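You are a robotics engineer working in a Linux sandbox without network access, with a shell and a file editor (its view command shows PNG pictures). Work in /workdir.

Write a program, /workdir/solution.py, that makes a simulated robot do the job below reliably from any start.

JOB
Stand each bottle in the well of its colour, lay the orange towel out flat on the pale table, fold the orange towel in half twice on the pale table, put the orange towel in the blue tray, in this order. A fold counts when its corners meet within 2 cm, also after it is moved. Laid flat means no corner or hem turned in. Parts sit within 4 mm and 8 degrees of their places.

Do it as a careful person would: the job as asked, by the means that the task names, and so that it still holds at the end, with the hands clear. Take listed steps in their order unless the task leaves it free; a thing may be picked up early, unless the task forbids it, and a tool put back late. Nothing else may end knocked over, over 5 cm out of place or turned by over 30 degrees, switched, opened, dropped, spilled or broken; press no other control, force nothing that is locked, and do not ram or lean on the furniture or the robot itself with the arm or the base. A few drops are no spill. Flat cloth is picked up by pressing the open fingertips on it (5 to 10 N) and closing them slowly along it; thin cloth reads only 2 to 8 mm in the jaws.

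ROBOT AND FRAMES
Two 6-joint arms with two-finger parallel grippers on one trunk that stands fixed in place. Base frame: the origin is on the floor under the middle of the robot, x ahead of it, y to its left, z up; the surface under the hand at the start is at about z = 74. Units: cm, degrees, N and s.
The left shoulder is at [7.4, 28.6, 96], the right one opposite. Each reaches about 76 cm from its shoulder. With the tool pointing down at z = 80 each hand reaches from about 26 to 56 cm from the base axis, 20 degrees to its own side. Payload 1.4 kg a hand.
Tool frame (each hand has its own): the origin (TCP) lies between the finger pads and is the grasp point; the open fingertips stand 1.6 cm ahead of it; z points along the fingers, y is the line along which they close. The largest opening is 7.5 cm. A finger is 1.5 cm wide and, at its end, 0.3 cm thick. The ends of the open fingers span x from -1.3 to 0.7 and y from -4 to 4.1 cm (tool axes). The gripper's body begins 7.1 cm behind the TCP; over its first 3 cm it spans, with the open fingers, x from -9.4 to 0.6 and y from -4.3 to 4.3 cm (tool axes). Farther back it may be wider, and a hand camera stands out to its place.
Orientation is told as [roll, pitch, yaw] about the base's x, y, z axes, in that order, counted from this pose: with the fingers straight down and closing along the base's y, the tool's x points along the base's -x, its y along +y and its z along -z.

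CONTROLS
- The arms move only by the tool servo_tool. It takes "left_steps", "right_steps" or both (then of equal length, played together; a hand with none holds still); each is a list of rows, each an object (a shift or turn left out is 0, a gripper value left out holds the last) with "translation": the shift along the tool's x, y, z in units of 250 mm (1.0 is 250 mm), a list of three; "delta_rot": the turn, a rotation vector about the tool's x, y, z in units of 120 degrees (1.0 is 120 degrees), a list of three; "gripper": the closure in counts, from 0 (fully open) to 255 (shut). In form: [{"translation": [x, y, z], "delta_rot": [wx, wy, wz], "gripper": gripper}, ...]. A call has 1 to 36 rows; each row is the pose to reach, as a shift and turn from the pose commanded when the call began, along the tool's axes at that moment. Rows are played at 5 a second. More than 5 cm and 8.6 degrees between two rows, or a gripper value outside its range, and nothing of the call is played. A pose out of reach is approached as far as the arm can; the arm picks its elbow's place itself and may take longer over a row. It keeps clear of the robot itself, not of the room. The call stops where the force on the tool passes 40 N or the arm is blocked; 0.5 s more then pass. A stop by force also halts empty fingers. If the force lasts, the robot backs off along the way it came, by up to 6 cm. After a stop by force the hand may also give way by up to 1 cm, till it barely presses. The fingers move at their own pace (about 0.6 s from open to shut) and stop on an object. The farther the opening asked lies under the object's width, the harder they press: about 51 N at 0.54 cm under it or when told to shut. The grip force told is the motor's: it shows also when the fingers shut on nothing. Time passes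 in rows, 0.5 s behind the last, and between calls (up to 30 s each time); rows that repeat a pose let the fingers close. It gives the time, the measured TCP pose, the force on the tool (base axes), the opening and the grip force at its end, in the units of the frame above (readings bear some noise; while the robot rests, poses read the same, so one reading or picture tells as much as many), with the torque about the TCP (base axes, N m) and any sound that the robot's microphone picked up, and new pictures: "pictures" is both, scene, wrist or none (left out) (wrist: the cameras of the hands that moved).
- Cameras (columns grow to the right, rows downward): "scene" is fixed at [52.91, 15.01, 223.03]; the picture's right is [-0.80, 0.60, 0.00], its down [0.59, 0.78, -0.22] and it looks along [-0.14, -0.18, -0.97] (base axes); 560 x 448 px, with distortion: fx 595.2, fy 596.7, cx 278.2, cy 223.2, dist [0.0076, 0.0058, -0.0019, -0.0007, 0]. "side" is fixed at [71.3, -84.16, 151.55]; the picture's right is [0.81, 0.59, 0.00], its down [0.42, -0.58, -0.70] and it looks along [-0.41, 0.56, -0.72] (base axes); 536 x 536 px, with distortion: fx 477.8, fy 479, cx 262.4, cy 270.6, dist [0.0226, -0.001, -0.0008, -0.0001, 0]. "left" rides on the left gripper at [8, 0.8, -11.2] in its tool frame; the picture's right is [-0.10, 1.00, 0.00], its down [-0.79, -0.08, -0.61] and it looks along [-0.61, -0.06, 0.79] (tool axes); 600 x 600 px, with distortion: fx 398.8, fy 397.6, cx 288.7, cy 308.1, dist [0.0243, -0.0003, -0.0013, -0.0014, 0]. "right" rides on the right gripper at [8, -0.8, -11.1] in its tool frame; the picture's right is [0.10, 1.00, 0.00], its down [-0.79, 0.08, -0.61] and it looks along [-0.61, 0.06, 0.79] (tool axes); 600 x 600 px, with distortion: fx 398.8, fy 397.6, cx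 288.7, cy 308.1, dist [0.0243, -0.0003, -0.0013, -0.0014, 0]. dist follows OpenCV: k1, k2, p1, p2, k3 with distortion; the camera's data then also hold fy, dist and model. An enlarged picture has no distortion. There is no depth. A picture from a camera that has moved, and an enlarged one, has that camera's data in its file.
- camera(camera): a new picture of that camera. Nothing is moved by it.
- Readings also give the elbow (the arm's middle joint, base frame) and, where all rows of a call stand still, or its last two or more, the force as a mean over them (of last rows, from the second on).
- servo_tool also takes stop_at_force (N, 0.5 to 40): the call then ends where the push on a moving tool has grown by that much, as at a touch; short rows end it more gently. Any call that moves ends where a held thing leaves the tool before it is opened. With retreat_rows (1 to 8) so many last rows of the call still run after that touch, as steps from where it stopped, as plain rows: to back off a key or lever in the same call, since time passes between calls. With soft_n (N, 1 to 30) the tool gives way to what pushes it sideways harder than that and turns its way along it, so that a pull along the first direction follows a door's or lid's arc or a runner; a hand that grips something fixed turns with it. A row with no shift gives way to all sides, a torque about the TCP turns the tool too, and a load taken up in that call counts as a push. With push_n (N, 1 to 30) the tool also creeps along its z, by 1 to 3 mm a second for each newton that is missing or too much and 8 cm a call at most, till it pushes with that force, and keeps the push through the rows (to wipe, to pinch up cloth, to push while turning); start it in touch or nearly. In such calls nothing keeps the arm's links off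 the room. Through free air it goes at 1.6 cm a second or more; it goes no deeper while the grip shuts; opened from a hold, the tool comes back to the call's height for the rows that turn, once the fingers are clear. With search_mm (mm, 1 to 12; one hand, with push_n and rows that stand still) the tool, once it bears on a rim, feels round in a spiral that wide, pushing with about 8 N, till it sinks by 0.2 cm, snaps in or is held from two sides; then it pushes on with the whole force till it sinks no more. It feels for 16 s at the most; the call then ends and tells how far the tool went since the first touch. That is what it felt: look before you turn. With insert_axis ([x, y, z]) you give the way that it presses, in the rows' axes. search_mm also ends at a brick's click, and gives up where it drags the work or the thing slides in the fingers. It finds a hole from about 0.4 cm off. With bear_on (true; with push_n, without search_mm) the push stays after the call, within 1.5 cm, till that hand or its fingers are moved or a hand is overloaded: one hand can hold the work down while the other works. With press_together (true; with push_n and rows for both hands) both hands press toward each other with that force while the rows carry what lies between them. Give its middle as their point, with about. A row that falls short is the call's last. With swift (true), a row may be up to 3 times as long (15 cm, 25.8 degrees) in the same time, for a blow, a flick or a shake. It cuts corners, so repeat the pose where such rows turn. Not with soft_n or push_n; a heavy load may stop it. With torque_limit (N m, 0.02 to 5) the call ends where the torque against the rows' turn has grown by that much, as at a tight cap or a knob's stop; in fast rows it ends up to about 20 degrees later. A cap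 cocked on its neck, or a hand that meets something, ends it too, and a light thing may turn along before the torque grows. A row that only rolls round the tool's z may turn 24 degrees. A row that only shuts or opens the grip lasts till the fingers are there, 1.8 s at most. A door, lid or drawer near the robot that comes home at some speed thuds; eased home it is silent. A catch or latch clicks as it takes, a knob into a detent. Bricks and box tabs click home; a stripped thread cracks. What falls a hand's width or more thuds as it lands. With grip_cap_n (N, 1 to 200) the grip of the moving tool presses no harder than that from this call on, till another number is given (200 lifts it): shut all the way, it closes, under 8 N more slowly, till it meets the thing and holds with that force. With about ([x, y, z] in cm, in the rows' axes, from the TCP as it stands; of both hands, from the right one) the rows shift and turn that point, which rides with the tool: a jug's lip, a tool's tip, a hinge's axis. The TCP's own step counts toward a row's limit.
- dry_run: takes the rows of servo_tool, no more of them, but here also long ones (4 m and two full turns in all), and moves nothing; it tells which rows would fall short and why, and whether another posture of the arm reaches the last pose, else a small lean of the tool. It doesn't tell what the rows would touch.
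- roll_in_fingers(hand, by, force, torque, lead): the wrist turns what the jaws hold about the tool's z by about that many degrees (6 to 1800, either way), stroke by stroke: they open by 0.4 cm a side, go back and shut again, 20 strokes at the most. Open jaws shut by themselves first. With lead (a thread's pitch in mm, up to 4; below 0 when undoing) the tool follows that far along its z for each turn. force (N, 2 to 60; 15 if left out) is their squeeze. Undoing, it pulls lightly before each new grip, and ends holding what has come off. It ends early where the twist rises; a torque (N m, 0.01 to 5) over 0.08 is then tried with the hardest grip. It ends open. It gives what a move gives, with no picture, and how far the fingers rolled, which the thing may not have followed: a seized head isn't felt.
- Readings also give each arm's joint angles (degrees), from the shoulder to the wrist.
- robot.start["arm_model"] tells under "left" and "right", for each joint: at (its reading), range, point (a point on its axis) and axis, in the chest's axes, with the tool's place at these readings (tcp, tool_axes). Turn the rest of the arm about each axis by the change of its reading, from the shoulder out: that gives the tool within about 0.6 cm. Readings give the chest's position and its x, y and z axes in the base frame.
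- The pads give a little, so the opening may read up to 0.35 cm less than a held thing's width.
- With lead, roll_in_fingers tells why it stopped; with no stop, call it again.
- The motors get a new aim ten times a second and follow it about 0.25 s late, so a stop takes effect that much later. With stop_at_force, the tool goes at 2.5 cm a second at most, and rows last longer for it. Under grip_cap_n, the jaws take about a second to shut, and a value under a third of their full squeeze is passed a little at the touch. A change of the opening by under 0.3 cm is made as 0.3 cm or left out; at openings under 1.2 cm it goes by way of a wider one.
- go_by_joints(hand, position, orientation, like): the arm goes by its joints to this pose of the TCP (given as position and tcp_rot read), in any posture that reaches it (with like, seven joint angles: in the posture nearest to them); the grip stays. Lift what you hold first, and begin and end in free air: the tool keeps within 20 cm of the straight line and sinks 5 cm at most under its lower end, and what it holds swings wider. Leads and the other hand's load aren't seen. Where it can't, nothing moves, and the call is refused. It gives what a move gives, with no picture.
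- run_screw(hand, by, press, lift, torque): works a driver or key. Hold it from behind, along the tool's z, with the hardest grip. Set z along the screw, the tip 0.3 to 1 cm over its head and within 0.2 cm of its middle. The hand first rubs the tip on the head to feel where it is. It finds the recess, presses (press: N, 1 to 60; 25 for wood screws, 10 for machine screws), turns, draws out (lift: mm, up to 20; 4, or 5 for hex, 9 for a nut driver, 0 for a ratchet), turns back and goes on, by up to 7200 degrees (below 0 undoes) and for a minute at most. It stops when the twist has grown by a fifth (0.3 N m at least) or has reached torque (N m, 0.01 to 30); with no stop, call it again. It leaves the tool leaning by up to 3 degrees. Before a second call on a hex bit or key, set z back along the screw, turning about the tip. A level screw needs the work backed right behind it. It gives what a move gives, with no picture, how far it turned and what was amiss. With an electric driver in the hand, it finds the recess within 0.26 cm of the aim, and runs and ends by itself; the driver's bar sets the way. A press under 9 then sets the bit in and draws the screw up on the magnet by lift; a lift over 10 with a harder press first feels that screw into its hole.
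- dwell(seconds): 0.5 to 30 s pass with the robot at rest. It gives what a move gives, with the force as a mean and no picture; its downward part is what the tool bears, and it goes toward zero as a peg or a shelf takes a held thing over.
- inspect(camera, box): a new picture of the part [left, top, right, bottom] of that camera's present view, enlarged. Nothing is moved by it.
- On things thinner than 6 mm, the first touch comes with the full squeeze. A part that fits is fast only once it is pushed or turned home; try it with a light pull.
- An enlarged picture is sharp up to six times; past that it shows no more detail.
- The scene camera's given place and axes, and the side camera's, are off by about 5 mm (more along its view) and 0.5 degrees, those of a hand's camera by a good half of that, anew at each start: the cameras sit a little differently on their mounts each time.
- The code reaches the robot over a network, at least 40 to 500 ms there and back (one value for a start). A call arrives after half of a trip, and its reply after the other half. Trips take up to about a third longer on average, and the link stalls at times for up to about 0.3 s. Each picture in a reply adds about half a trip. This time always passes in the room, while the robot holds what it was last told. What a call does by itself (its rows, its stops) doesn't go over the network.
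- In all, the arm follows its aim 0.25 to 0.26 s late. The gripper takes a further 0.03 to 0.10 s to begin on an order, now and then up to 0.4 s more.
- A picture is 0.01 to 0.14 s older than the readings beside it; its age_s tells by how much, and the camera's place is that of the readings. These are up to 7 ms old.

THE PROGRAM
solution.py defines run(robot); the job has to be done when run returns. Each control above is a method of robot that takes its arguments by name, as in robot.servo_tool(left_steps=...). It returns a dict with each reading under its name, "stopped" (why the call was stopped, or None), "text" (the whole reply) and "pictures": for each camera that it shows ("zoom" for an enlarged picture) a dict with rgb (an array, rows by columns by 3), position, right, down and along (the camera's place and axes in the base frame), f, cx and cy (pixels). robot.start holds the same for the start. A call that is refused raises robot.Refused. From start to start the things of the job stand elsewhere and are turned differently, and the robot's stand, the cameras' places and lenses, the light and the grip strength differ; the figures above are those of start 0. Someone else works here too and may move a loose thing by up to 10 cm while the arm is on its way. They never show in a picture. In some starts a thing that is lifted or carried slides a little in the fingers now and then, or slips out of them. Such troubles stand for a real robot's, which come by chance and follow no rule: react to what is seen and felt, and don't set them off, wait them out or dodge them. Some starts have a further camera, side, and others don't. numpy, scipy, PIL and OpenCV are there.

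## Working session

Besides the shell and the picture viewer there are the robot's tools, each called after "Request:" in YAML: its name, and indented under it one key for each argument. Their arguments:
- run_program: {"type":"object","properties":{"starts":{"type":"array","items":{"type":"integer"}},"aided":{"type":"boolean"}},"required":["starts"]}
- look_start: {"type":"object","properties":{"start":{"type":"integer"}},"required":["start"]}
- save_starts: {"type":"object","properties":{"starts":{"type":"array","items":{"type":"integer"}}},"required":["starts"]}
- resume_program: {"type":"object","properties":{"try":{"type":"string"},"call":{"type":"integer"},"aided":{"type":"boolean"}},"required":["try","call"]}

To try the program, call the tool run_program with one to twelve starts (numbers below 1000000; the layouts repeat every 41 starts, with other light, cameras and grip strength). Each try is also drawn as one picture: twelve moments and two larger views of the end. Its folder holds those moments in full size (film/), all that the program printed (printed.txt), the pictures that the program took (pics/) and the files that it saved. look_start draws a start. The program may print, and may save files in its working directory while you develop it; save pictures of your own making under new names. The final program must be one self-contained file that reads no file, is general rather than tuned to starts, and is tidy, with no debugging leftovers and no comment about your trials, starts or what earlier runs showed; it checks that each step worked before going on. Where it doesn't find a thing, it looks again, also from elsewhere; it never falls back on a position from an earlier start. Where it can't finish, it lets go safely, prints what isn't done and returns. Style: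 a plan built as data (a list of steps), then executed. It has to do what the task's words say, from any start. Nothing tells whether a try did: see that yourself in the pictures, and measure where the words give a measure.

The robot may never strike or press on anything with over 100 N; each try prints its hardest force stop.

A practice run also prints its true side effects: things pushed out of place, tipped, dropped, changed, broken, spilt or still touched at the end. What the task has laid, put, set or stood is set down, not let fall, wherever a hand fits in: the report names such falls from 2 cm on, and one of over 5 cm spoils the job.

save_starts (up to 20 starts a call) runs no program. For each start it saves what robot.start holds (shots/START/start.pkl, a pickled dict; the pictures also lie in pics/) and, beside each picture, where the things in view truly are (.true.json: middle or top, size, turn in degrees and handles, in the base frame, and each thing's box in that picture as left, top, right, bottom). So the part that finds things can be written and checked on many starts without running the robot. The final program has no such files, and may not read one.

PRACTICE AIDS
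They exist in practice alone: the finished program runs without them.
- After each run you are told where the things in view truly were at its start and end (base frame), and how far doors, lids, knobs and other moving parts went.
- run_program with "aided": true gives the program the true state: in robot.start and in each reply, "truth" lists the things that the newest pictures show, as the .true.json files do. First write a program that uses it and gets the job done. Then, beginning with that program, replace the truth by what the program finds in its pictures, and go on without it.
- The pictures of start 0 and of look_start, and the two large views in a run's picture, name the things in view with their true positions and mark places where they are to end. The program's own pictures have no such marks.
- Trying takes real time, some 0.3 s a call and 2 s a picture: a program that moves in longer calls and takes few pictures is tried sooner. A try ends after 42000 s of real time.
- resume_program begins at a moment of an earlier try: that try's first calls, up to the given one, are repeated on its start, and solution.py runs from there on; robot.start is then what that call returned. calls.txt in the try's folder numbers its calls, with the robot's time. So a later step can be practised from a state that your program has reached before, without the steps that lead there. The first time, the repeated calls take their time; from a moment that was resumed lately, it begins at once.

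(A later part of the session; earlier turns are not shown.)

View /workdir/viz/a.jpg

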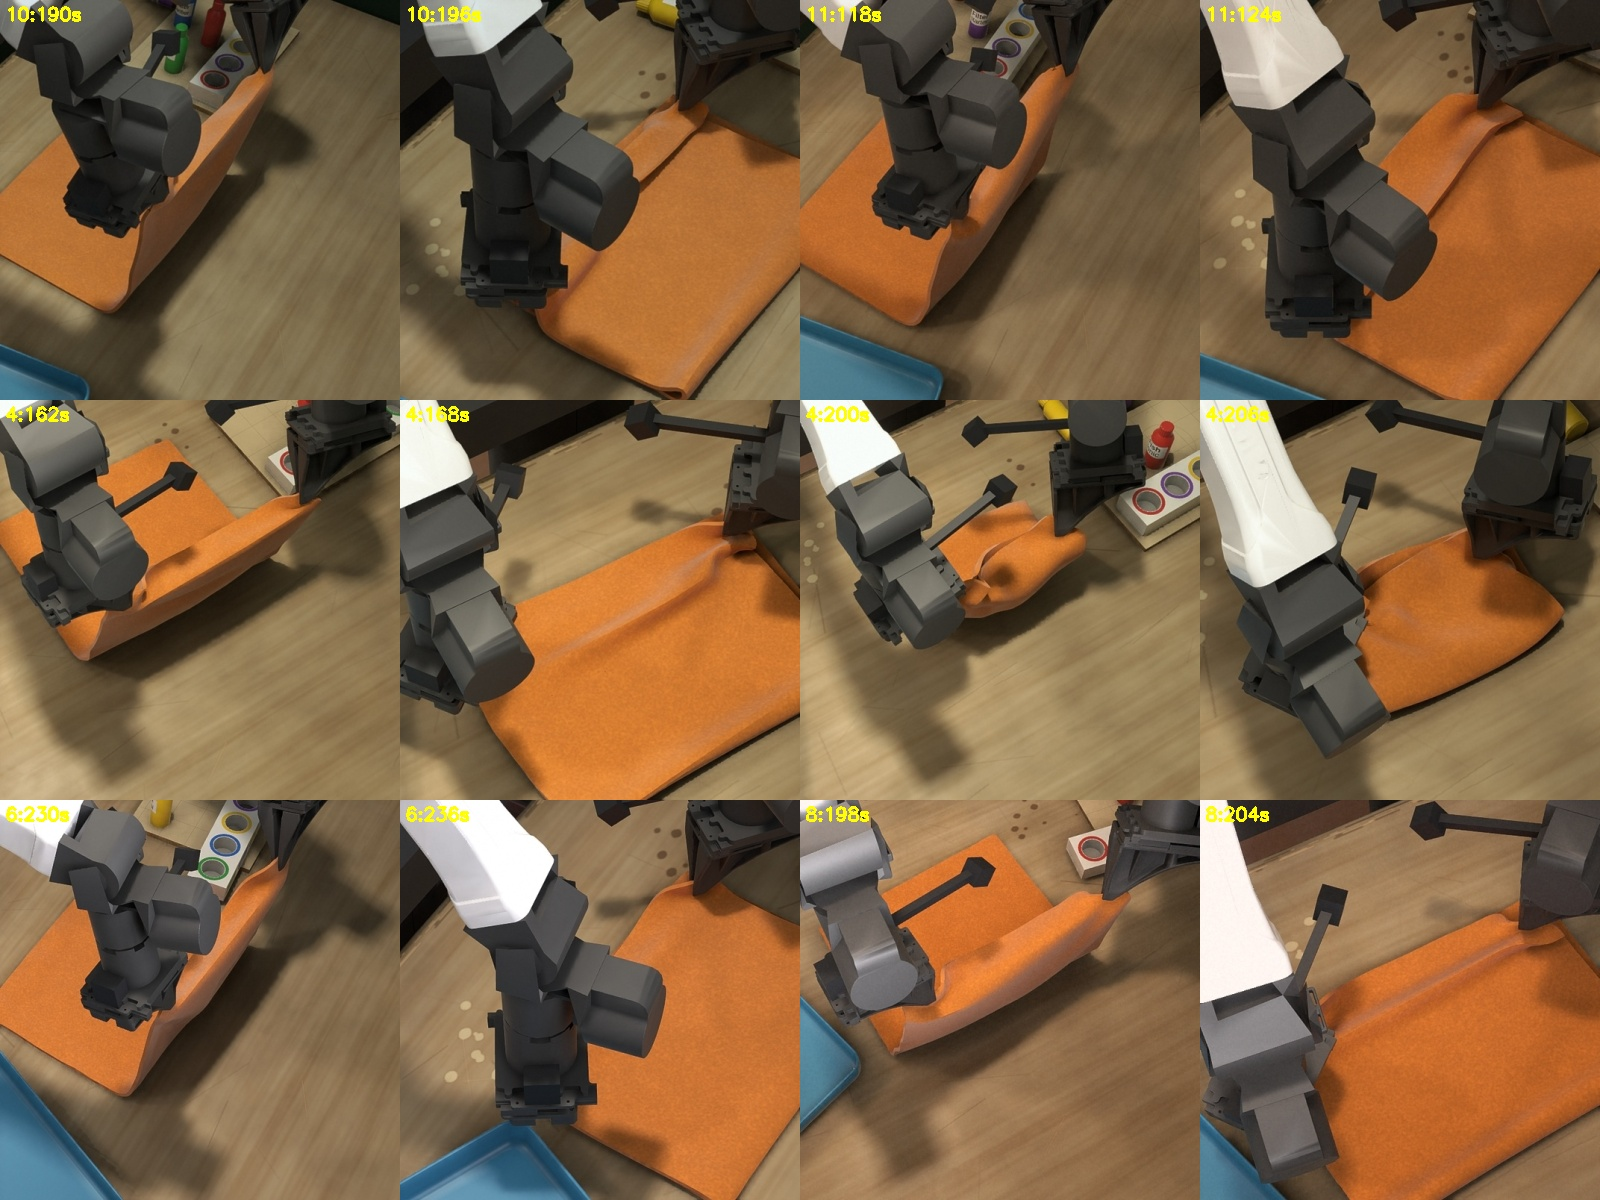

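```bash
cd /workdir
cat src/res.py | cut -c1-200; cat src/t28.py; cat dev/mkres.py dev/ed.py dev/g.py; grep -n '' runs/055_start10/calls.txt | sed -n 74,80p | cut -c1-160; python3 dev/g.py 055
```

```text
import base64
def resumed_rig(robot):
    cal=pickle.loads(base64.b64decode('gASVJQMAAAAAAAB9lCiMBmVycm9yc5R9lCiMBGxlZnSUjBZudW1weS5fY29yZS5tdWx0aWFycmF5lIwMX3JlY29uc3RydWN0lJOUjAVudW1weZSMB25kYXJyYXmUk5RLAIWUQwFilIeUUpQoSwFLEIWUaAeMBWR0e
    start=dict(robot.dwell(seconds=0.5));start['pictures']={}
    for c in ('left','right','scene'):
        o=robot.camera(camera=c);start['pictures'][c]=o['pictures'][c];_take_truth(o)
    class Proxy:
        def __getattr__(self,k): return start if k=='start' else getattr(robot,k)
    rig=Rig(Proxy());_S['n']=4
    for h,a in rig.arms.items(): a.errors=cal['errors'][h]
    rig.scene.pose=Pose(*cal['scene']);rig.balance=cal['balance'];save_cal(rig)
    return rig
PICS=True
def snap(rig,tag=''):
    for h in HANDS: rig.hand_view(h)
    c=np.array(truth('orange towel')['own_corners'])
    dbg('SNAP',tag,c.ravel())
def run(robot):
    rig=resumed_rig(robot)
    line=edge_between(*(a.tip for a in rig.arms.values()))
    outward={h:line.R@heading(s*SPLAY) for h,s in HANDS.items()}
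    aims, widths = {hand: rig.arms[hand].aim for hand in outward}, np.arange(1.5, 5.6)
    def leg(hand, width, ahead=0, out=0, z=None):
        aim = aims[hand]
        drift = aim.R[:, 1] * np.sign(aim.R[:, 1] @ outward[hand])
        return shifted(aim, drift * (width - 0.5) / 2 + line.R@[ahead,HANDS[hand]*out,0 if z is None else TABLE_Z+z-placed(aim,FINGERTIP)[2]])
    h='right';snap(rig,'held')
    rig.move({h: [leg(h, w) for w in widths]+[leg(h,5.5,0,-.5,5)]}, opening=widths, loaded=True);snap(rig,'open')
    rig.move({h: [leg(h, .5,0,-2,z) for z in (5.5,5.3,5,4,3,2.4)]}, opening=0., loaded=True)
    rig.move({h: [leg(h, .5,0,o,2.4) for o in (-2,-2,-2,-2,1.5)]}, speed=3, push_n=2,insert_axis=(-UP@aims[h].R).tolist());snap(rig,'stroked')
    rig.move({h: [shifted(rig.arms[h].aim,4*UP)]},speed=8)
    h='left'
    rig.move({h: [leg(h, w) for w in widths]+[leg(h,5.5,0,-.5,6)]}, opening=widths, loaded=True);snap(rig,'up')
    room=Room();survey_towel(rig,room,2.4)
import sys,pickle,base64
b=base64.b64encode(open(f'/workdir/runs/{sys.argv[1]}/cal.pkl','rb').read()).decode()
open('/workdir/src/res.py','w').write(f'''
import base64
def resumed_rig(robot):
    cal=pickle.loads(base64.b64decode({b!r}))
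    start=dict(robot.dwell(seconds=0.5));start['pictures']={{}}
    for c in ('left','right','scene'):
        o=robot.camera(camera=c);start['pictures'][c]=o['pictures'][c];_take_truth(o)
    class Proxy:
        def __getattr__(self,k): return start if k=='start' else getattr(robot,k)
    rig=Rig(Proxy());_S['n']=4
    for h,a in rig.arms.items(): a.errors=cal['errors'][h]
    rig.scene.pose=Pose(*cal['scene']);rig.balance=cal['balance'];save_cal(rig)
    return rig
''')
import re
def sub(f,a,b):
    p='/workdir/src/'+f+'.py';s=open(p).read();assert s.count(a)==1,(f,a,s.count(a));open(p,'w').write(s.replace(a,b))
def fn(f,name,new):
    p='/workdir/src/'+f+'.py';s=open(p).read();m=re.search(r'^def %s\(.*?\n\n\n'%name,s,re.S|re.M);assert m,name
    open(p,'w').write(s[:m.start()]+(new.strip('\n')+'\n\n\n' if new else '')+s[m.end():])
#!/usr/bin/env python3
# g.py RUNPREFIX: true corners, relative to the lowest, in the frame of the towel's own sides (a = out over the hems, b = out over the fold-2 open side)
import sys,os,glob;sys.path.insert(0,'/workdir/dev');os.chdir('/tmp')
from v import *
from sol import *
def row(t):
    c=np.array(t['own_corners']);o=np.array(t['corners']);m=np.array(t['centre'])
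    if not 0.2<t['lies_open']<0.6: return
    e=np.roll(o,-1,0)-o;e[:,2]=0
    ang=np.degrees(np.angle(np.sum(np.exp(4j*np.radians(bearing(e))))))/4
    dirs=heading(ang+90*np.arange(4));mid=c.mean(0)-m;mid[2]=0
    a=dirs[(dirs@mid).argmax()];b=np.cross(UP,a)
    f=lambda p,q:'(%5.1f %5.1f z%4.1f)'%((p-q)@a,(p-q)@b,p[2]-q[2])
    if t['lies_open']>0.4:
        P=sorted([sorted([c[0],c[3]],key=lambda p:p[2]),sorted([c[1],c[2]],key=lambda p:p[2])],key=lambda p:-p[0]@b)
        return 'half L '+f(P[0][1],P[0][0])+' R '+f(P[1][1],P[1][0])
    k=c[:,2].argmin();order=[k,3-k,(3-k)^1,k^1]
    d=lambda i,j:norm((c[order[i]]-c[order[j]])[:2])
    return 'quart '+' '.join(f(c[i],c[k]) for i in order[1:])+'  pairs 12 %.1f 34 %.1f 23 %.1f 14 %.1f | 13 %.1f 24 %.1f'%(d(0,1),d(2,3),d(1,2),d(0,3),d(0,2),d(1,3))
for d in sorted(glob.glob('/workdir/runs/'+sys.argv[1]+'*')):
    r=os.path.basename(d);print(r);last=None
    if not os.path.exists(d+'/views.pkl'): continue
    for v in views(r):
        t=v.truth.get('orange towel')
        if t and v.name=='scene' and min(v.openings.values())>3:
            s=row(t)
            if s and s!=last: print('  ',v.n,s)
            last=s
74:74 126.5 s servo_tool
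75:75 130.4 s servo_tool
76:76 130.6 s camera
77:77 131.2 s inspect
78:78 137.1 s servo_tool
79:79 138.4 s servo_tool
80:80 138.5 s camera
055_start0
   3 quart (-10.8  20.4 z 0.2) ( 12.6  12.8 z 0.0) ( 10.0   5.3 z 0.0)  pairs 12 23.1 34 7.9 23 24.7 14 11.3 | 13 17.9 24 25.7
   55 quart ( -4.7 -12.2 z 1.6) (  5.1 -11.0 z 0.0) ( -7.5   6.8 z 0.0)  pairs 12 13.1 34 21.8 23 9.8 14 10.2 | 13 12.1 24 19.3
   83 quart ( -1.1 -15.5 z 3.8) (  6.3 -18.7 z 0.8) (  3.3  -7.7 z 0.0)  pairs 12 15.5 34 11.5 23 8.1 14 8.4 | 13 19.8 24 8.9
   109 quart ( -1.3 -11.7 z 0.1) ( -7.2 -30.7 z 0.0) (-11.2  -2.6 z 0.0)  pairs 12 11.7 34 28.4 23 19.9 14 11.5 | 13 31.5 24 13.4
055_start1
   3 quart (-11.0  17.5 z 0.0) ( 11.0  12.2 z 0.9) ( 10.8   5.3 z 0.0)  pairs 12 20.7 34 6.9 23 22.6 14 12.0 | 13 16.4 24 25.0
   102 half L ( -1.1  -1.1 z 2.0) R ( -0.3   1.7 z 1.1)
   111 half L ( -1.1  -1.0 z 2.0) R ( -0.1   0.9 z 0.6)
   137 quart (-28.5  -2.9 z 0.0) (-14.1  -0.7 z 0.6) ( -2.9   4.1 z 0.5)  pairs 12 28.6 34 12.1 23 14.6 14 5.0 | 13 14.1 24 26.5
   164 quart (  1.3  25.0 z 0.0) (  5.0  18.3 z 0.1) (  5.3   0.1 z 0.5)  pairs 12 25.0 34 18.2 23 7.6 14 5.3 | 13 19.0 24 25.1
055_start10
   3 quart ( -4.5  21.5 z 0.2) ( 16.4  12.0 z 3.1) ( 12.1   3.4 z 0.0)  pairs 12 22.0 34 9.7 23 23.0 14 12.5 | 13 20.3 24 24.6
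   100 half L ( -2.2   0.7 z 2.1) R ( -0.2   2.5 z 0.7)
   109 half L ( -2.2   0.8 z 2.1) R ( -0.0   2.2 z 0.6)
   133 quart ( -1.7   1.2 z 0.7) ( -0.4   1.2 z 1.3) ( -1.0   0.4 z 3.1)  pairs 12 2.1 34 1.0 23 1.3 14 1.1 | 13 1.3 24 1.1
   150 quart ( -1.6   1.9 z 0.3) (  0.0   1.9 z 0.9) ( -0.4   0.3 z 3.2)  pairs 12 2.4 34 1.7 23 1.6 14 0.5 | 13 1.9 24 2.0
055_start11
   3 quart (  0.3  20.4 z 0.0) ( 12.3   2.6 z 2.0) ( 12.5   1.2 z 0.0)  pairs 12 20.4 34 1.5 23 21.4 14 12.6 | 13 12.6 24 22.8
   54 quart ( -1.1 -15.8 z 1.7) (  6.4 -14.2 z 0.1) (-18.2  -5.9 z 0.1)  pairs 12 15.8 34 25.9 23 7.6 14 19.1 | 13 15.6 24 19.8
   79 half L ( 16.2 -10.3 z 0.6) R (-19.3  -7.6 z 0.9)
   102 quart (-20.5  20.0 z 1.7) ( -5.8  17.5 z 2.0) (  5.2   8.1 z 0.0)  pairs 12 28.7 34 14.4 23 15.0 14 9.6 | 13 18.4 24 28.3
   125 half L ( -2.2  23.4 z 0.0) R (  0.6  31.1 z 0.0)
055_start3
   3 quart ( 11.4  20.5 z 0.2) ( 18.5  -2.6 z 0.0) ( 11.3  -3.4 z 0.0)  pairs 12 23.4 34 7.3 23 24.1 14 11.8 | 13 18.7 24 23.9
   102 half L ( -0.9   2.4 z 1.7) R (  2.0   3.0 z 0.4)
   111 half L ( -0.9   2.5 z 1.6) R (  2.2   3.0 z 0.4)
   136 quart (  7.8 -29.2 z 0.0) (  6.7 -29.3 z 0.6) ( -3.0  -3.0 z 2.8)  pairs 12 30.2 34 28.0 23 1.1 14 4.3 | 13 30.1 24 28.3
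   164 quart ( 27.1 -18.2 z 0.8) ( 23.6 -17.2 z 0.9) (-12.0 -14.2 z 1.2)  pairs 12 32.7 34 35.6 23 3.7 14 18.6 | 13 29.2 24 39.3
055_start4
   3 quart ( 12.9  19.0 z 0.2) ( 18.0  -4.9 z 1.2) ( 11.3  -4.7 z 0.0)  pairs 12 23.0 34 6.6 23 24.4 14 12.3 | 13 18.6 24 23.7
   152 half L ( -0.8   0.9 z 2.2) R ( -0.0   1.4 z 0.7)
   161 half L ( -0.7   0.7 z 2.3) R ( -0.1   1.3 z 0.6)
   185 quart (  0.0   0.9 z 0.7) ( -0.4   2.2 z 1.5) ( -0.6   0.6 z 2.1)  pairs 12 0.9 34 1.6 23 1.4 14 0.8 | 13 2.3 24 0.7
   202 quart ( -0.1   1.4 z 0.7) ( -1.2   3.0 z 1.4) ( -1.0   1.4 z 2.1)  pairs 12 1.4 34 1.6 23 2.0 14 1.7 | 13 3.3 24 0.9
055_start5
   3 quart (-10.0  20.4 z 0.1) ( 14.0  12.3 z 0.0) ( 10.4   5.9 z 0.0)  pairs 12 22.7 34 7.3 23 25.4 14 11.9 | 13 18.6 24 25.0
   112 half L ( -1.4   0.4 z 2.2) R (  1.3   1.8 z 1.3)
   121 half L ( -1.5   0.3 z 2.3) R (  1.3   1.5 z 1.3)
   145 quart ( -0.9   1.1 z 0.6) (  0.4   1.9 z 0.9) ( -2.0   1.1 z 2.2)  pairs 12 1.4 34 2.5 23 1.5 14 2.3 | 13 1.9 24 1.1
   162 quart ( -0.6   1.8 z 0.6) (  0.7   2.3 z 0.8) ( -1.0   1.5 z 1.9)  pairs 12 1.9 34 2.0 23 1.4 14 1.8 | 13 2.4 24 0.6
   171 quart ( -0.6   1.8 z 0.6) (  0.8   2.3 z 0.8) ( -1.1   1.5 z 1.9)  pairs 12 1.9 34 2.1 23 1.5 14 1.8 | 13 2.5 24 0.6
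055_start6
   3 quart ( -7.9  19.9 z 0.1) ( 14.2  13.4 z 3.8) ( 11.2   5.2 z 0.0)  pairs 12 21.4 34 8.8 23 23.0 14 12.3 | 13 19.6 24 24.1
   61 half L (-22.6  -0.2 z 2.0) R (-25.0  -5.0 z 1.8)
055_start8
   3 quart ( -7.1  20.2 z 0.1) ( 13.3  12.2 z 4.8) ( 11.1   2.6 z 0.0)  pairs 12 21.4 34 9.8 23 21.9 14 11.4 | 13 18.1 24 25.2
   69 quart ( 20.1  11.6 z 0.1) ( 10.3  -4.0 z 0.0) ( -4.0   2.6 z 1.2)  pairs 12 23.2 34 15.7 23 18.4 14 4.8 | 13 11.0 24 25.7
   94 quart ( -2.1 -12.4 z 0.1) ( -7.4 -31.9 z 0.0) (  1.8 -22.0 z 0.0)  pairs 12 12.5 34 13.5 23 20.2 14 22.1 | 13 32.7 24 10.4
   123 quart (  5.8   4.3 z 0.6) ( 29.8  -6.2 z 2.0) ( 10.9  18.1 z 0.2)  pairs 12 7.2 34 30.8 23 26.2 14 21.1 | 13 30.4 24 14.7
   151 half L ( -6.3 -23.6 z 0.6) R (  1.3  35.4 z 0.2)
055_start9
   3 quart ( -2.4  21.0 z 0.0) ( 17.0   9.6 z 2.9) ( 12.0   2.5 z 0.0)  pairs 12 21.2 34 8.6 23 22.5 14 12.3 | 13 19.5 24 23.5
   54 quart (  1.7 -28.6 z 0.0) ( -0.9  -5.3 z 0.6) ( -1.6   4.9 z 0.2)  pairs 12 28.7 34 10.2 23 23.4 14 5.1 | 13 5.4 24 33.7
   81 half L (-10.0 -12.7 z 0.1) R ( -5.1  31.4 z 3.5)
   107 half L (-12.2 -20.7 z 0.0) R (  7.7 -21.9 z 5.5)
```

```bash
cd /workdir && cp -r src src_bak056 && python3 - <<'E'
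import sys;sys.path.insert(0,'dev')
from ed import *
sub('p7_cloth','''# sweeps along the bearing inward.
Pinch = namedtuple("Pinch", "anchor inward opening tilt")''','''# sweeps along the bearing inward. Without drift, both sweep toward each other.
Pinch = namedtuple("Pinch", "anchor inward opening tilt drift", defaults=[1])''')
sub('p7_cloth','''    return shifted(pose, to_inner_finger(pinch, pose.R) * [1, 1, -1] * (pinch.opening - width) / 2)''',
'''    drift = pinch.drift * (pinch.opening - width) / 2
    return shifted(pose, drift * to_inner_finger(pinch, pose.R) * [1, 1, -1])''')
fn('p7_cloth','pinch_cloth','''
def gather(rig, pinches, poses):
    """Press open fingertips on the cloth, and close them along it."""
    first = next(iter(poses))
    opening = pinches[first].opening
    widths = np.r_[[opening] * 4, np.arange(opening, 1.2, -0.5), 0]
    # Rows in which a hand stands still would each wait for the fingers.
    ways = {hand: [shifted(closed_to(pinches[hand], pose, width), 0.12 * (1 - k % 2) * pose.R[:, 0])
                   for k, width in enumerate(widths)] for hand, pose in poses.items()}
    down = unit(sum(-UP @ pose.R for pose in poses.values()))
    if rig.move(ways, opening=widths, push_n=6, insert_axis=down.tolist()):
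        rig.set_jaws(poses, 0.0, push_n=6, insert_axis=down.tolist())


def pinch_cloth(rig, pinches, poses, together=False):
    """Pinch cloth up from above; gives the point of it that each hand pinned."""
    rig.travel({hand: [shifted(pose, z * UP) for z in (2.5, 1, 0)] for hand, pose in poses.items()},
               loaded=True)
    for group in [poses] if together else [{hand: pose} for hand, pose in poses.items()]:
        gather(rig, pinches, group)
    pinned = {hand: rig.arms[hand].tip for hand in poses}
    rig.travel({hand: [Pose(rig.arms[hand].pose.p + 3.5 * UP, pose.R)]
                for hand, pose in poses.items()}, speed=8)
    check_hold(rig, poses)
    return pinned
''')
fn('p7_cloth','station','''
def station(yaws, line, ahead, height, span, splay, freedom, lean=0.0):
    """Hands over a line on the table; splay turns their jaws toward the corners' diagonals."""
    return {hand: Pose(placed(line, [ahead, HANDS[hand] * span / 2, height]),
                       line.R @ turn("y", -lean) @ attitude(yaw + HANDS[hand] * splay))
            for hand, yaw in yaws.items()}, freedom
''')
s=open('src/p8_towel.py').read()
a=s.index('def lay_double');b=s.index('def fold_towel')
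s=s[:a]+'''def take_middle(rig, room, end):
    """Pinch up both ends of the flat towel's middle line; gives the hands' yaws and that line.

    The jaws close a little askew, which sets the far half off to the left: the second fold will
    need less cloth for its inner layer than for its outer one.
    """
    corners, opening = fit_sheet(room.towel).corners, OPENING
    ends = corners[[3, 2]] + 22.6 * unit(corners[:2] - corners[[3, 2]])
    line, width = edge_between(*ends), norm(ends[0] - ends[1])
    way = bearing(line.R[:, 0]) - SKEW
    pinches = {hand: Pinch(placed(line, [0, side * (width / 2 - 2), LAYER]) + opening / 2 * heading(way),
                           way, opening, 0, 0) for hand, side in HANDS.items()}
    cost, poses = plan_pinches(rig, pinches, room.obstacles(), 0.5,
                               dict.fromkeys(HANDS, joined(end, inverted(line))))
    dbg("take middle", cost, line.p, {h: (yaw_of(p.R).round(), p.R[:, 2]) for h, p in poses.items()})  #dbg
    if np.isinf(cost):
        raise Trouble("the towel's middle is out of reach")
    hover(rig, poses, room.obstacles(), opening)
    for hand, point in zip(HANDS, ends):
        confirm_towel(rig, room, hand, point + 1.4 * UP)
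        descend(rig, hand, shifted(poses[hand], UP), 0.15)
    pinned = pinch_cloth(rig, pinches, {hand: shifted(arm.aim, -UP) for hand, arm in rig.arms.items()}, True)
    dbg("pinned", {h: local(line, p) for h, p in pinned.items()}); dbg_hold(rig, True)  #dbg
    return {hand: yaw_to_cloth(pinches[hand], poses[hand]) for hand in HANDS}, line


OPENING, SKEW = 5.0, 11.0
HALVE_PATH = [(6, [(39, 20.6, 30), (26, 14.5, 35)]), (12, [(16, 7, 40), (10, 2, 40)])]


def halve_towel(rig, room):
    """Lift the towel by its middle till the halves hang together, and draw them back to the robot."""
    obstacles = room.obstacles()
    lane = plan_lane(obstacles)[1]
    yaws, line = take_middle(rig, room, Pose(placed(lane, [10, 0, 2]), lane.R @ turn("y", -30)))
    over, span = partial(station, yaws), hand_span(rig) + 0.4
    carry(rig, [over(line, 0, 12, span, 0, 20), over(line, 0, 23, span, 0, 30, 15),
                over(lane, 41, 22, span, 0, 30, 30)], obstacles, speed=12, rest=4)
    dbg_side(rig)  #dbg
    for speed, path in HALVE_PATH:
        carry(rig, [over(lane, ahead, height, span, 0, 30, lean) for ahead, height, lean in path],
              obstacles, speed=speed)
        dbg_side(rig)  #dbg
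    let_go(rig, dict.fromkeys(HANDS, -lane.R[:, 0]), obstacles)
    survey_towel(rig, room, 2 * LAYER)


'''+s[b:]
s=s.replace('itertools.product((92, 80), (18.5, 15.5), [(7.5, 10.5), (4, 10.5)])','itertools.product((-92, -80), (18.5, 15.5), [(-7.5, 10.5), (-4, 10.5)])')
open('src/p8_towel.py','w').write(s)
sub('p9_job','partial(lay_double, **Z1)','halve_towel')
E
sed -n '/^def turn_towel/,/^def fold_towel/p' src_bak055/p8_towel.py | head -14
cat > src/t29.py <<'E'
PICS=True
def run(robot):
    rig=resumed_rig(robot);room=Room()
    survey_bench(rig,room);survey_towel(rig,room)
    halve_towel(rig,room);dbg_side(rig)
E
```

```text
def turn_towel(rig, room):
    """Press open fingers on the halved towel and slide it round, so that its hems lie to the right."""
    obstacles, sheet = room.obstacles(), fit_sheet(room.towel)
    lane = plan_lane(obstacles)[1]
    facing = bearing(sheet.pose.R[:, 0]) - 90 * (sheet.sides[0] < sheet.sides[1])
    for twist, ahead, spot in itertools.product((-92, -80), (18.5, 15.5), [(-7.5, 10.5), (-7.5, 7.5)]):
        goal = Pose(placed(lane, [ahead, 0, 0]), lane.R @ turn("z", twist))
        cost, ways = plan_slide(rig, obstacles, frame(sheet.pose.p, facing), goal, spot)
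        dbg("slide", spot, twist, cost, {h: (yaw_of(w.R)[[0, -1]], w.R[[0, -1], 2, 0]) for h, w in ways.items()})  #dbg
        if np.isfinite(cost):
            break
    else:
        raise Trouble("the halved towel cannot be turned where it lies")
    hover(rig, {hand: chosen(way, 0) for hand, way in ways.items()}, obstacles, 6.0)
```

```bash
cd /workdir && sed -i 's/\[(-7.5, 10.5), (-4, 10.5)\]/[(-7.5, 10.5), (-7.5, 7.5)]/' src/p8_towel.py && cat dev/w1.py dev/w.sh dev/fake.py
```

```text
# offline: towel motions with ideal perception
import sys,time,os; sys.path.insert(0,'/workdir/dev');os.chdir('/tmp')
from b1 import *
from v import views
def sheet(pose,l,w):
    r=placed(pose,rectangle(l,w));P=np.vstack([np.linspace(a,b,int(norm(a-b)*4),endpoint=False) for a,b in zip(r,np.roll(r,-1,0))]);return Outline(P,np.ones(len(P),bool))
v=[v for v in views('006_start7') if v.n==26][0];heap=find_towel(v,lambda P:P[:,0]<0)
S={}
sol.VERBOSE=os.environ.get("V")
sol.survey_towel=lambda rig,room,h=0:(raise_hands(rig,room.obstacles()),clear_view(rig,WORK_AREA.points(),room.obstacles()))
sol.confirm_towel=lambda *a:0;sol.survey_tray=lambda *a:0
sol.find_far_edge=lambda o,near,w:Pose(placed(near,[44 if w==TOWEL_WIDTH else 39 if near.R[0,0]<0 else 30,0,0]),near.R)
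sol.find_crease=lambda *a:np.zeros(2);sol.find_towel=lambda *a:room.towel
_carry=sol.carry
def carry2(rig,st,ob,**k):
    if 'stop_at_force' in k:
        t,f=st[0];m=(t['left'].p+t['right'].p)/2;sp=next(S['spans']);st=[({h:Pose(m+unit(p.p-m)*sp/2,p.R) for h,p in t.items()},f)]
    _carry(rig,st,ob,**k)
sol.carry=carry2
Rig.look=lambda s,p:None
sol.PICS=False
for s in map(int,sys.argv[1:]) if sys.argv[1:] else range(30):
    room=true_room(s);room.bottles={c:room.over_well(c,-WELL_DEPTH) for c in COLOURS};F=Fake(s);rig=Rig(F)
    room.tray=frame(room.tray.p,(bearing(room.tray.R[:,0])+90)%180-90);out=[];t0=time.time()
    def do(n,f):
        try: sol.survey_towel(rig,room);f()
        except Trouble as e: out.append((n,str(e)))
    by=0 if spare_room(room)>3.6 else next((by for by in (3, 4.5, 6, 7.5, 9) if spare_room(room, by) > 4.3), 10)
    if by: do('push',lambda:push_tray(rig,room,by));room.tray=shifted(room.tray,-by*room.tray.R[:,1])
    gap,lane=plan_lane(room.obstacles())
    room.towel=heap._replace(points=heap.points-heap.points.mean(0)+at_height(common.truth(s)['orange towel']['centre'],74))
    def diamond(p,f): return sheet(frame(placed(lane,p)+7*heading(bearing(lane.R[:,0])+f),bearing(lane.R[:,0])+f+45),10,10)
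    seq=iter([diamond([4+s%4*4,5-s%3*2,0],-25),diamond([8+s%2*4,-5,0],5)])
    sol.find_towel=lambda *a:next(seq,room.towel);S['spans']=iter([47,26])
    do('shake',lambda:flatten_towel(rig,room));room.shaken=False;seq=iter([])
    room.towel=sheet(Pose(placed(lane,[24,0,0]),lane.R),32,29.3)
    S['two']=0;do('shake1',lambda:flatten_towel(rig,room))
    room.shaken=True;do('draw',lambda:flatten_towel(rig,room))
    room.towel=sheet(Pose(placed(lane,[21.6,0,0]),lane.R),44.8,29.8);do('fold1',lambda:lay_double(rig,room,**Z1))
    room.towel=sheet(Pose(placed(lane,[20,-1,0]),lane.R),22.2,29.8);do('turn',lambda:turn_towel(rig,room))
    R=lane.R@turn('z',5)
    room.towel=sheet(Pose(placed(lane,[18.5,-0.5,0]),R),29.8,22.2);do('fold2',lambda:fold_towel(rig,room,SECOND_FOLD));do('z2',lambda:lay_double(rig,room,**Z2))
    room.towel=sheet(Pose(placed(lane,[26,0,0]),R),14.8,22.2);F.hold=1;do('put',lambda:put_in_tray(rig,room))
    if by: do('back',lambda:push_tray(rig,room,-by))
    print(s,by,'gap %.1f'%gap,lane.p[:2],bearing(lane.R[:,0]).round(),out,'%.0fs sim %.0fs cpu'%(F.t,time.time()-t0),flush=True)
#!/bin/bash
export OMP_NUM_THREADS=1 OPENBLAS_NUM_THREADS=1; cd /workdir
(python3 dev/w1.py $(seq 0 14) > /tmp/a.txt 2>&1 & python3 dev/w1.py $(seq 15 29) > /tmp/b.txt 2>&1; wait); cat /tmp/a.txt /tmp/b.txt | awk '/!!/{n++; if(n<=2)print; next}{if(n||$0!~/\[\]/)print;n=0}' | cut -c1-200
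# offline stand-in for the robot: ideal servo, no physics
from sol import *
import sol,pickle
from common import load
class Fake:
    class Refused(Exception): pass
    def __init__(s,start): s.start=load(start);s.r={k:v for k,v in s.start.items() if k!='pictures'};s.t=0;s.hold=0.3
    def servo_tool(s,**k):
        for h in HANDS:
            st=k.get(h+'_steps')
            if not st: continue
            assert len(st)<=36
            p=np.array(s.r[h+'_position'],float);R=turn('xyz',s.r[h+'_tcp_rot'])@FINGERS_DOWN;lp,lR=p,R
            for row in st:
                q,Q=p+R@np.array(row['translation'])*25,R@turn_by(np.array(row['delta_rot'])*120)
                assert norm(q-lp)<5 and norm(turn_vector(lR.T@Q))<8.6,(norm(q-lp),norm(turn_vector(lR.T@Q)))
                j=inverse(h,Pose(q,Q));sl=np.minimum(j-JOINT_RANGE[:,0],JOINT_RANGE[:,1]-j).min();cl=clearance(h,Pose(q,Q),[],4.)
                if sl<-.5 or cl<-.2: print('  !!',h,q,j,'slack %.1f clear %.1f'%(sl,cl))
                lp,lR=q,Q
                if 'gripper' in row: s.r[h+'_grip_width']=max(s.hold,7.5*(1-row['gripper']/255))
            s.r[h+'_position']=lp;s.r[h+'_tcp_rot']=Rotation.from_matrix(lR@FINGERS_DOWN).as_euler('xyz',degrees=True);n=len(st)
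        s.t+=n/5+.5
        return dict(s.r,stopped=None,text='',time=s.t)
```

```bash
cd /workdir && python3 - <<'E'
s=open('dev/w1.py').read()
s=s.replace("lambda:lay_double(rig,room,**Z1)","lambda:halve_towel(rig,room)").replace(";do('z2',lambda:lay_double(rig,room,**Z2))","")
s=s.replace("    def do(n,f):\n","    def do(n,f):\n        if os.environ.get('ONLY') and n not in os.environ['ONLY'].split(','): return\n")
s=s.replace("[20,-1,0]","[19,0,0]")
open('dev/w1.py','w').write(s)
E
python3 dev/mkres.py 055_start10 && python3 dev/build.py res t29 && ONLY=fold1,turn dev/w.sh
```

```text
2423 lines
5 6 gap 4.6 [ 23. -15.] 0.0 [('fold1', "the towel's middle is out of reach")] 22s sim 1s cpu
8 10 gap 3.9 [ 23.8 -18.5] 4.0 [('fold1', "the towel's middle is out of reach")] 21s sim 1s cpu
23 0 gap 5.5 [ 23.8 -19.5] -4.0 [('fold1', "the towel's middle is out of reach")] 20s sim 3s cpu
24 4.5 gap 4.7 [ 23. -19.] 0.0 [('fold1', "the towel's middle is out of reach")] 23s sim 1s cpu
```

Request:
resume_program:
  try: "055_start10"
  call: 77
  aided: true

```text
start 10: the program ran to its end; ended at 178 s after 35 calls; force stops 0; side effects: none; picture: runs/057_start10/film.png
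truly, at the start (base frame, cm): white bottle holder middle [45.3, 24.2, 76.3], turned -90.0 degrees; green treatment bottle middle [37.9, 16.4, 78.9], turned -61.0 degrees; blue treatment bottle middle [33.8, 26.9, 78.9], turned -10.0 degrees; yellow treatment bottle middle [26.3, 10.6, 75.5], turned 97.0 degrees; purple treatment bottle middle [26.3, 31.7, 75.4], turned -89.0 degrees; red treatment bottle middle [39.5, 25.5, 78.9], turned -164.0 degrees; orange towel middle [37.0, -18.4, 76.3], its own corners [[46.6, -17.7, 74.3], [39.5, -7.4, 74.3], [29.9, -6.1, 77.4], [27.7, -29.0, 74.5]], 30% lying open; pale table top [55.0, -29.2, 74.0], turned 90.0 degrees; towel tray top [43.9, -53.8, 74.4], turned -79.0 degrees; small project board middle [40.3, 24.2, 74.4], turned -90.0 degrees; blue tray middle [43.9, -53.8, 75.7], turned -79.0 degrees
truly, at the end (base frame, cm): white bottle holder middle [45.3, 24.2, 76.3], turned -90.0 degrees; green treatment bottle middle [37.9, 16.4, 78.9], turned -61.0 degrees; blue treatment bottle middle [33.8, 26.9, 78.9], turned -10.0 degrees; yellow treatment bottle middle [26.3, 10.6, 75.5], turned 97.0 degrees; purple treatment bottle middle [26.3, 31.7, 75.4], turned -89.0 degrees; red treatment bottle middle [39.5, 25.5, 78.9], turned -164.0 degrees; orange towel middle [42.9, -12.6, 74.6], its own corners [[51.9, -28.4, 74.3], [54.0, 1.0, 74.3], [54.7, 2.3, 74.9], [53.4, -27.1, 74.3]], 52% lying open; pale table top [55.0, -29.2, 74.0], turned 90.0 degrees; towel tray top [43.9, -53.8, 74.4], turned -79.0 degrees; blue tray middle [43.9, -53.8, 75.7], turned -79.0 degrees; small project board middle [40.3, 24.2, 74.4], turned -90.0 degrees
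```

```bash
cd /workdir; R=$(ls runs | tail -1); echo $R; grep -v carry runs/$R/log.txt | cut -c1-260; python3 dev/g.py ${R:0:3}; python3 dev/s.py $R 4 400 8 99
```

```text
057_start10
[6 0s] holder fit 2115 2115 0.11 [-0.04 -0.07 -0.01  0.01  0.18 -0.08]
[6 0s] bottle red [np.float64(0.09), np.float64(1.07), np.float64(0.99)] [39.11 25.8  74.9 ] [0. 0. 1.]
[6 0s] bottle purple [np.float64(1.43), np.float64(0.09), np.float64(0.26)] [29.76 31.93 75.45] [-1.   -0.01  0.  ]
[6 0s] bottle yellow [np.float64(1.4), np.float64(0.02), np.float64(0.24)] [29.96 11.29 75.45] [-0.99 -0.13  0.  ]
[6 0s] bottle blue [np.float64(0.1), np.float64(0.64), np.float64(0.75)] [33.31 27.28 74.9 ] [0. 0. 1.]
[6 0s] bottle green [np.float64(0.14), np.float64(1.26), np.float64(1.21)] [37.62 16.72 74.9 ] [0. 0. 1.]
[7 0s] tray 0.16 [ 44.56 -53.25  74.  ] 11.87
[8 0s] TOWEL area 1350.24 at [ 49.53 -11.9 ] -0.11 sides [28.79 45.33 29.33 45.21] ragged 0.83 flaws [0.3, 0.3, 0.2, 2.8]
[8 0s]       TRUE [ 26.3 -26.6  74.4  27.1   2.2  74.3  72.6   2.1  74.3  72.  -27.5  74.3] top 75.0 open 1.0 gaps03,12,01,23 [45.71 45.5  28.81 29.61]
[8 0s] take middle 2.12 [ 49.56 -11.9   74.  ] {'left': (np.float64(-101.0), array([-0.12, -0.58, -0.81])), 'right': (np.float64(79.0), array([ 0.,  0., -1.]))}
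[9 142s]    mv l tip [49.65  0.35 89.41] err [0.09 0.11 0.15] 0.1 F [-6.   2.4 -1. ] w 4.96   
[9 142s]    mv r tip [ 49.55 -24.14  88.85] err [ 0.06  0.28 -0.06] 0.35 F [-4.4 -1.8 -0.8] w 5.02   
[10 143s]    mv l tip [49.55  0.19 80.11] err [-0.01 -0.05  0.22] 0.18 F [-0.9 -1.   0.8] w 4.96   
[10 143s]    mv r tip [ 49.56 -24.09  79.6 ] err [0.07 0.33 0.  ] 0.32 F [ 0.7  0.3 -0.1] w 5.02   
[11 143s] confirm left 2.5 72 0
[11 143s] confirm left -2.5 46 0
[12 145s]    mv l tip [49.57  0.21 76.06] err [ 0.01 -0.03  0.17] 0.15 F [-0.3  0.1  1.1] w 4.96   
[13 145s] confirm right 2.5 72 0
[13 145s] confirm right -2.5 72 0
[14 147s]    mv r tip [ 49.56 -24.06  75.79] err [0.07 0.36 0.18] 0.33 F [-2.3 -0.4  0.4] w 5.02   
[15 148s]    mv r tip [ 49.49 -24.35  75.59] err [0.05 0.36 0.13] 0.5 F [0.6 0.5 0.3] w 5.02   
[16 149s]    mv l tip [49.54  0.11 74.98] err [-0.02 -0.13  0.09] 0.08 F [ 3.1 -0.9  0. ] w 4.96   
[16 149s]    mv r tip [ 49.54 -24.48  74.66] err [0.08 0.23 0.2 ] 0.53 F [ 3.2  0.  -0.1] w 5.02   
[17 153s]    mv l tip [49.64 -0.55 74.59] err [ 0.06 -0.86 -0.24] 1.3 F [-2.4  1.3  6.6] w 0.55 {'push_n': 6, 'insert_axis': [0.30826020882016875, -0.00036259705104856754, 0.9513020089233095]}  
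[17 153s]    mv r tip [ 49.6  -24.94  74.18] err [ 0.15 -0.1  -0.29] 0.73 F [1.2 1.7 9.1] w 0.43 {'push_n': 6, 'insert_axis': [0.30826020882016875, -0.00036259705104856754, 0.9513020089233095]}  
[18 154s]    mv l tip [49.44 -0.22 77.18] err [-0.18  0.31 -0.91] 0.61 F [-1.1  0.7 -1.4] w 0.55   
[18 154s]    mv r tip [ 49.58 -24.93  77.2 ] err [-0.02  0.01 -0.48] 0.6 F [ 0.5  1.  -1.1] w 0.41   
[18 154s] pinned {'left': array([ 0.  , 11.35,  0.59]), 'right': array([  0.11, -13.04,   0.18])}
[22 154s]       TRUE [ 28.8 -27.4  74.4  29.4   1.7  74.3  70.4   1.8  74.3  69.4 -27.7  74.3] top 78.8 open 0.92 gaps03,12,01,23 [40.6  41.   29.11 29.52]
[23 160s]    mv l tip [63.59  0.5  95.86] err [-0.4  -0.07 -0.13] 0.62 F [-2.6  1.9 -1. ] w 0.52   
[23 160s]    mv r tip [ 63.59 -24.59  95.7 ] err [-0.39 -0.04 -0.28] 1.45 F [1.5 1.3 0.4] w 0.41   
[24 160s]       TRUE [ 61.4 -27.6  74.6  63.2   1.4  74.9  63.2   3.   75.9  65.  -26.2  75.2] top 97.2 open 0.09 gaps03,12,01,23 [ 3.86  1.6  29.06 29.26]
[25 164s]    mv l tip [48.97  0.44 88.51] err [-0.03 -0.12  0.02] 0.45 F [ 1.9 -1.1 -0.7] w 0.52   
[25 164s]    mv r tip [ 49.17 -24.64  88.65] err [ 0.16 -0.1   0.15] 0.72 F [ 3.8  0.5 -0.6] w 0.41   
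[26 164s]       TRUE [ 60.1 -28.   74.3  60.9   1.2  74.3  62.    2.6  74.8  61.5 -26.7  74.3] top 90.3 open 0.33 gaps03,12,01,23 [ 1.91  1.78 29.21 29.3 ]
[27 167s]    mv l tip [33.13  0.26 76.2 ] err [ 0.11 -0.3   0.19] 0.81 F [0.  0.3 0.6] w 0.52   
[27 167s]    mv r tip [ 33.16 -24.35  76.15] err [0.16 0.19 0.14] 1.3 F [-1.4  0.6  1. ] w 0.41   
[28 167s]       TRUE [ 51.9 -28.4  74.3  53.9   1.   74.3  54.7   2.4  74.9  53.4 -27.1  74.3] top 78.3 open 0.51 gaps03,12,01,23 [ 1.98  1.61 29.47 29.53]
[29 169s]    mv l tip [30.86  1.24 76.1 ] err [0.07 0.11 0.03] 0.74 F [ 1.5 -1.8 -1.2] w 5.54   
[29 169s]    mv r tip [ 30.79 -24.24  76.05] err [ 0.04 -0.05  0.03] 0.83 F [ 0.7 -0.7 -0.8] w 5.51   
[30 171s]    mv l tip [29.21  1.24 78.91] err [-0.09  0.11 -0.02] 0.79 F [ 1.8 -0.7 -1.1] w 5.54   
[30 171s]    mv r tip [ 29.17 -24.25  79.02] err [-0.07 -0.05  0.03] 0.76 F [-0.2  0.5 -2.1] w 5.51   
[31 172s]    mv l tip [29.36  1.   88.07] err [ 0.06 -0.14  0.07] 0.7 F [ 0.1  0.8 -0.9] w 5.54   
[31 172s]    mv r tip [ 29.08 -24.27  87.94] err [-0.17 -0.06 -0.06] 0.42 F [ 0.4 -1.3 -1.2] w 5.51   
[32 176s]    mv l tip [19.05  7.28 98.03] err [ 0.03 -0.22 -0.  ] 1.01 F [-0.2 -0.2 -1.1] w 5.54   
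[32 176s]    mv r tip [ 22.69 -50.02  98.09] err [-0.03 -0.11  0.06] 0.56 F [-1.   2.4 -1.6] w 5.51   
[33 176s] tray 0.16 [ 44.56 -53.25  74.  ] 11.87
[34 176s] TOWEL area 697.35 at [ 42.73 -11.65] -0.74 sides [29.32 22.69 29.11 22.88] ragged 1.48 flaws [0.5, 7.9, 7.5, 0.1, 0.3]
[34 176s]       TRUE [ 51.9 -28.4  74.3  54.    1.   74.3  54.7   2.3  74.9  53.4 -27.1  74.3] top 76.2 open 0.52 gaps03,12,01,23 [ 1.98  1.48 29.47 29.43]
[35 176s]       TRUE [ 51.9 -28.4  74.3  54.    1.   74.3  54.7   2.3  74.9  53.4 -27.1  74.3] top 76.2 open 0.52 gaps03,12,01,23 [ 1.98  1.48 29.47 29.43]
057_start10
   33 half L (  0.6   1.3 z 0.6) R (  1.4   1.4 z 0.0)
11
```

View /workdir/viz/a.jpg

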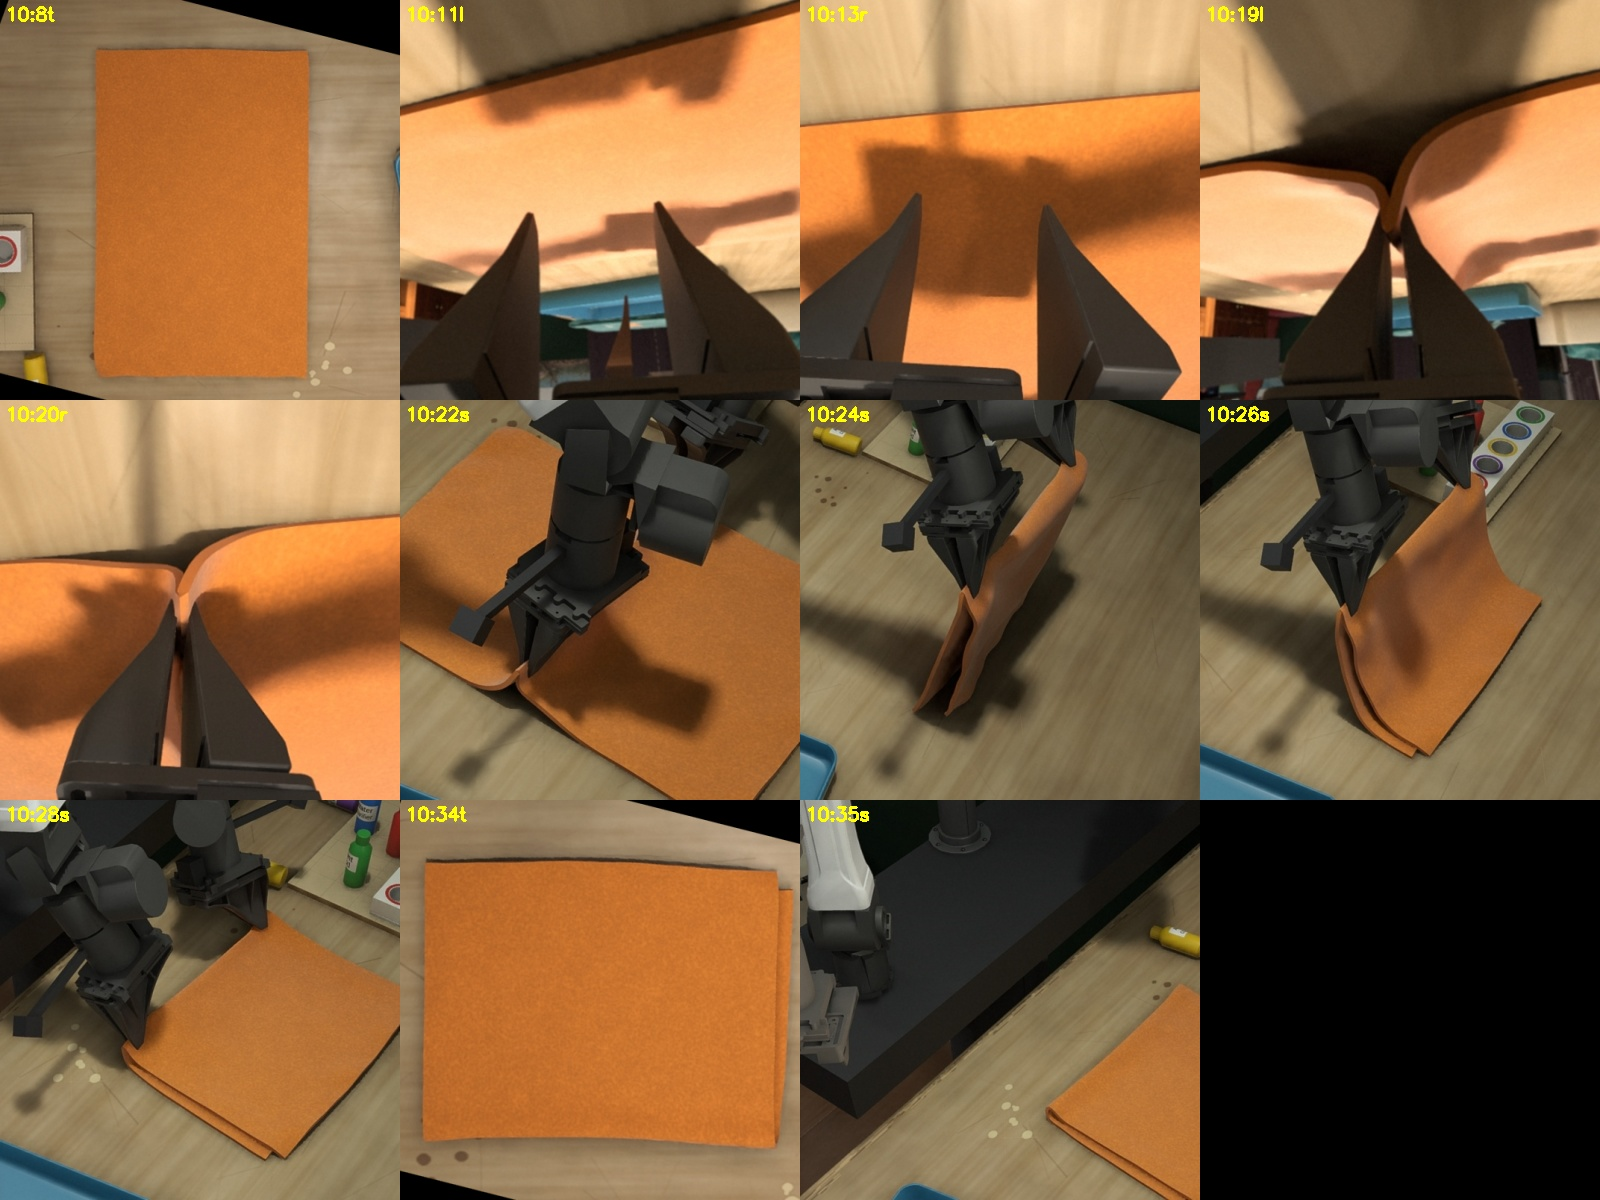

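```bash
cd /workdir && python3 - <<'E'
import sys;sys.path.insert(0,'dev')
from ed import *
sub('p8_towel','OPENING, SKEW = 5.0, 11.0','OPENING, SKEW = 5.0, 5.0')
sub('p8_towel','[(6, [(39, 20.6, 30), (26, 14.5, 35)]), (12, [(16, 7, 40), (10, 2, 40)])]','[(6, [(40, 21.8, 70), (26, 15.3, 70)]), (12, [(16, 7, 55), (10, 2, 40)])]')
sub('p8_towel','''over(line, 0, 23, span, 0, 30, 15),
                over(lane, 41, 22, span, 0, 30, 30)]''','''over(line, 0, 23.5, span, 0, 30, 20),
                over(lane, 42, 23, span, 0, 30, 70)]''')
E
python3 dev/build.py res t29
```

```text
2423 lines
```

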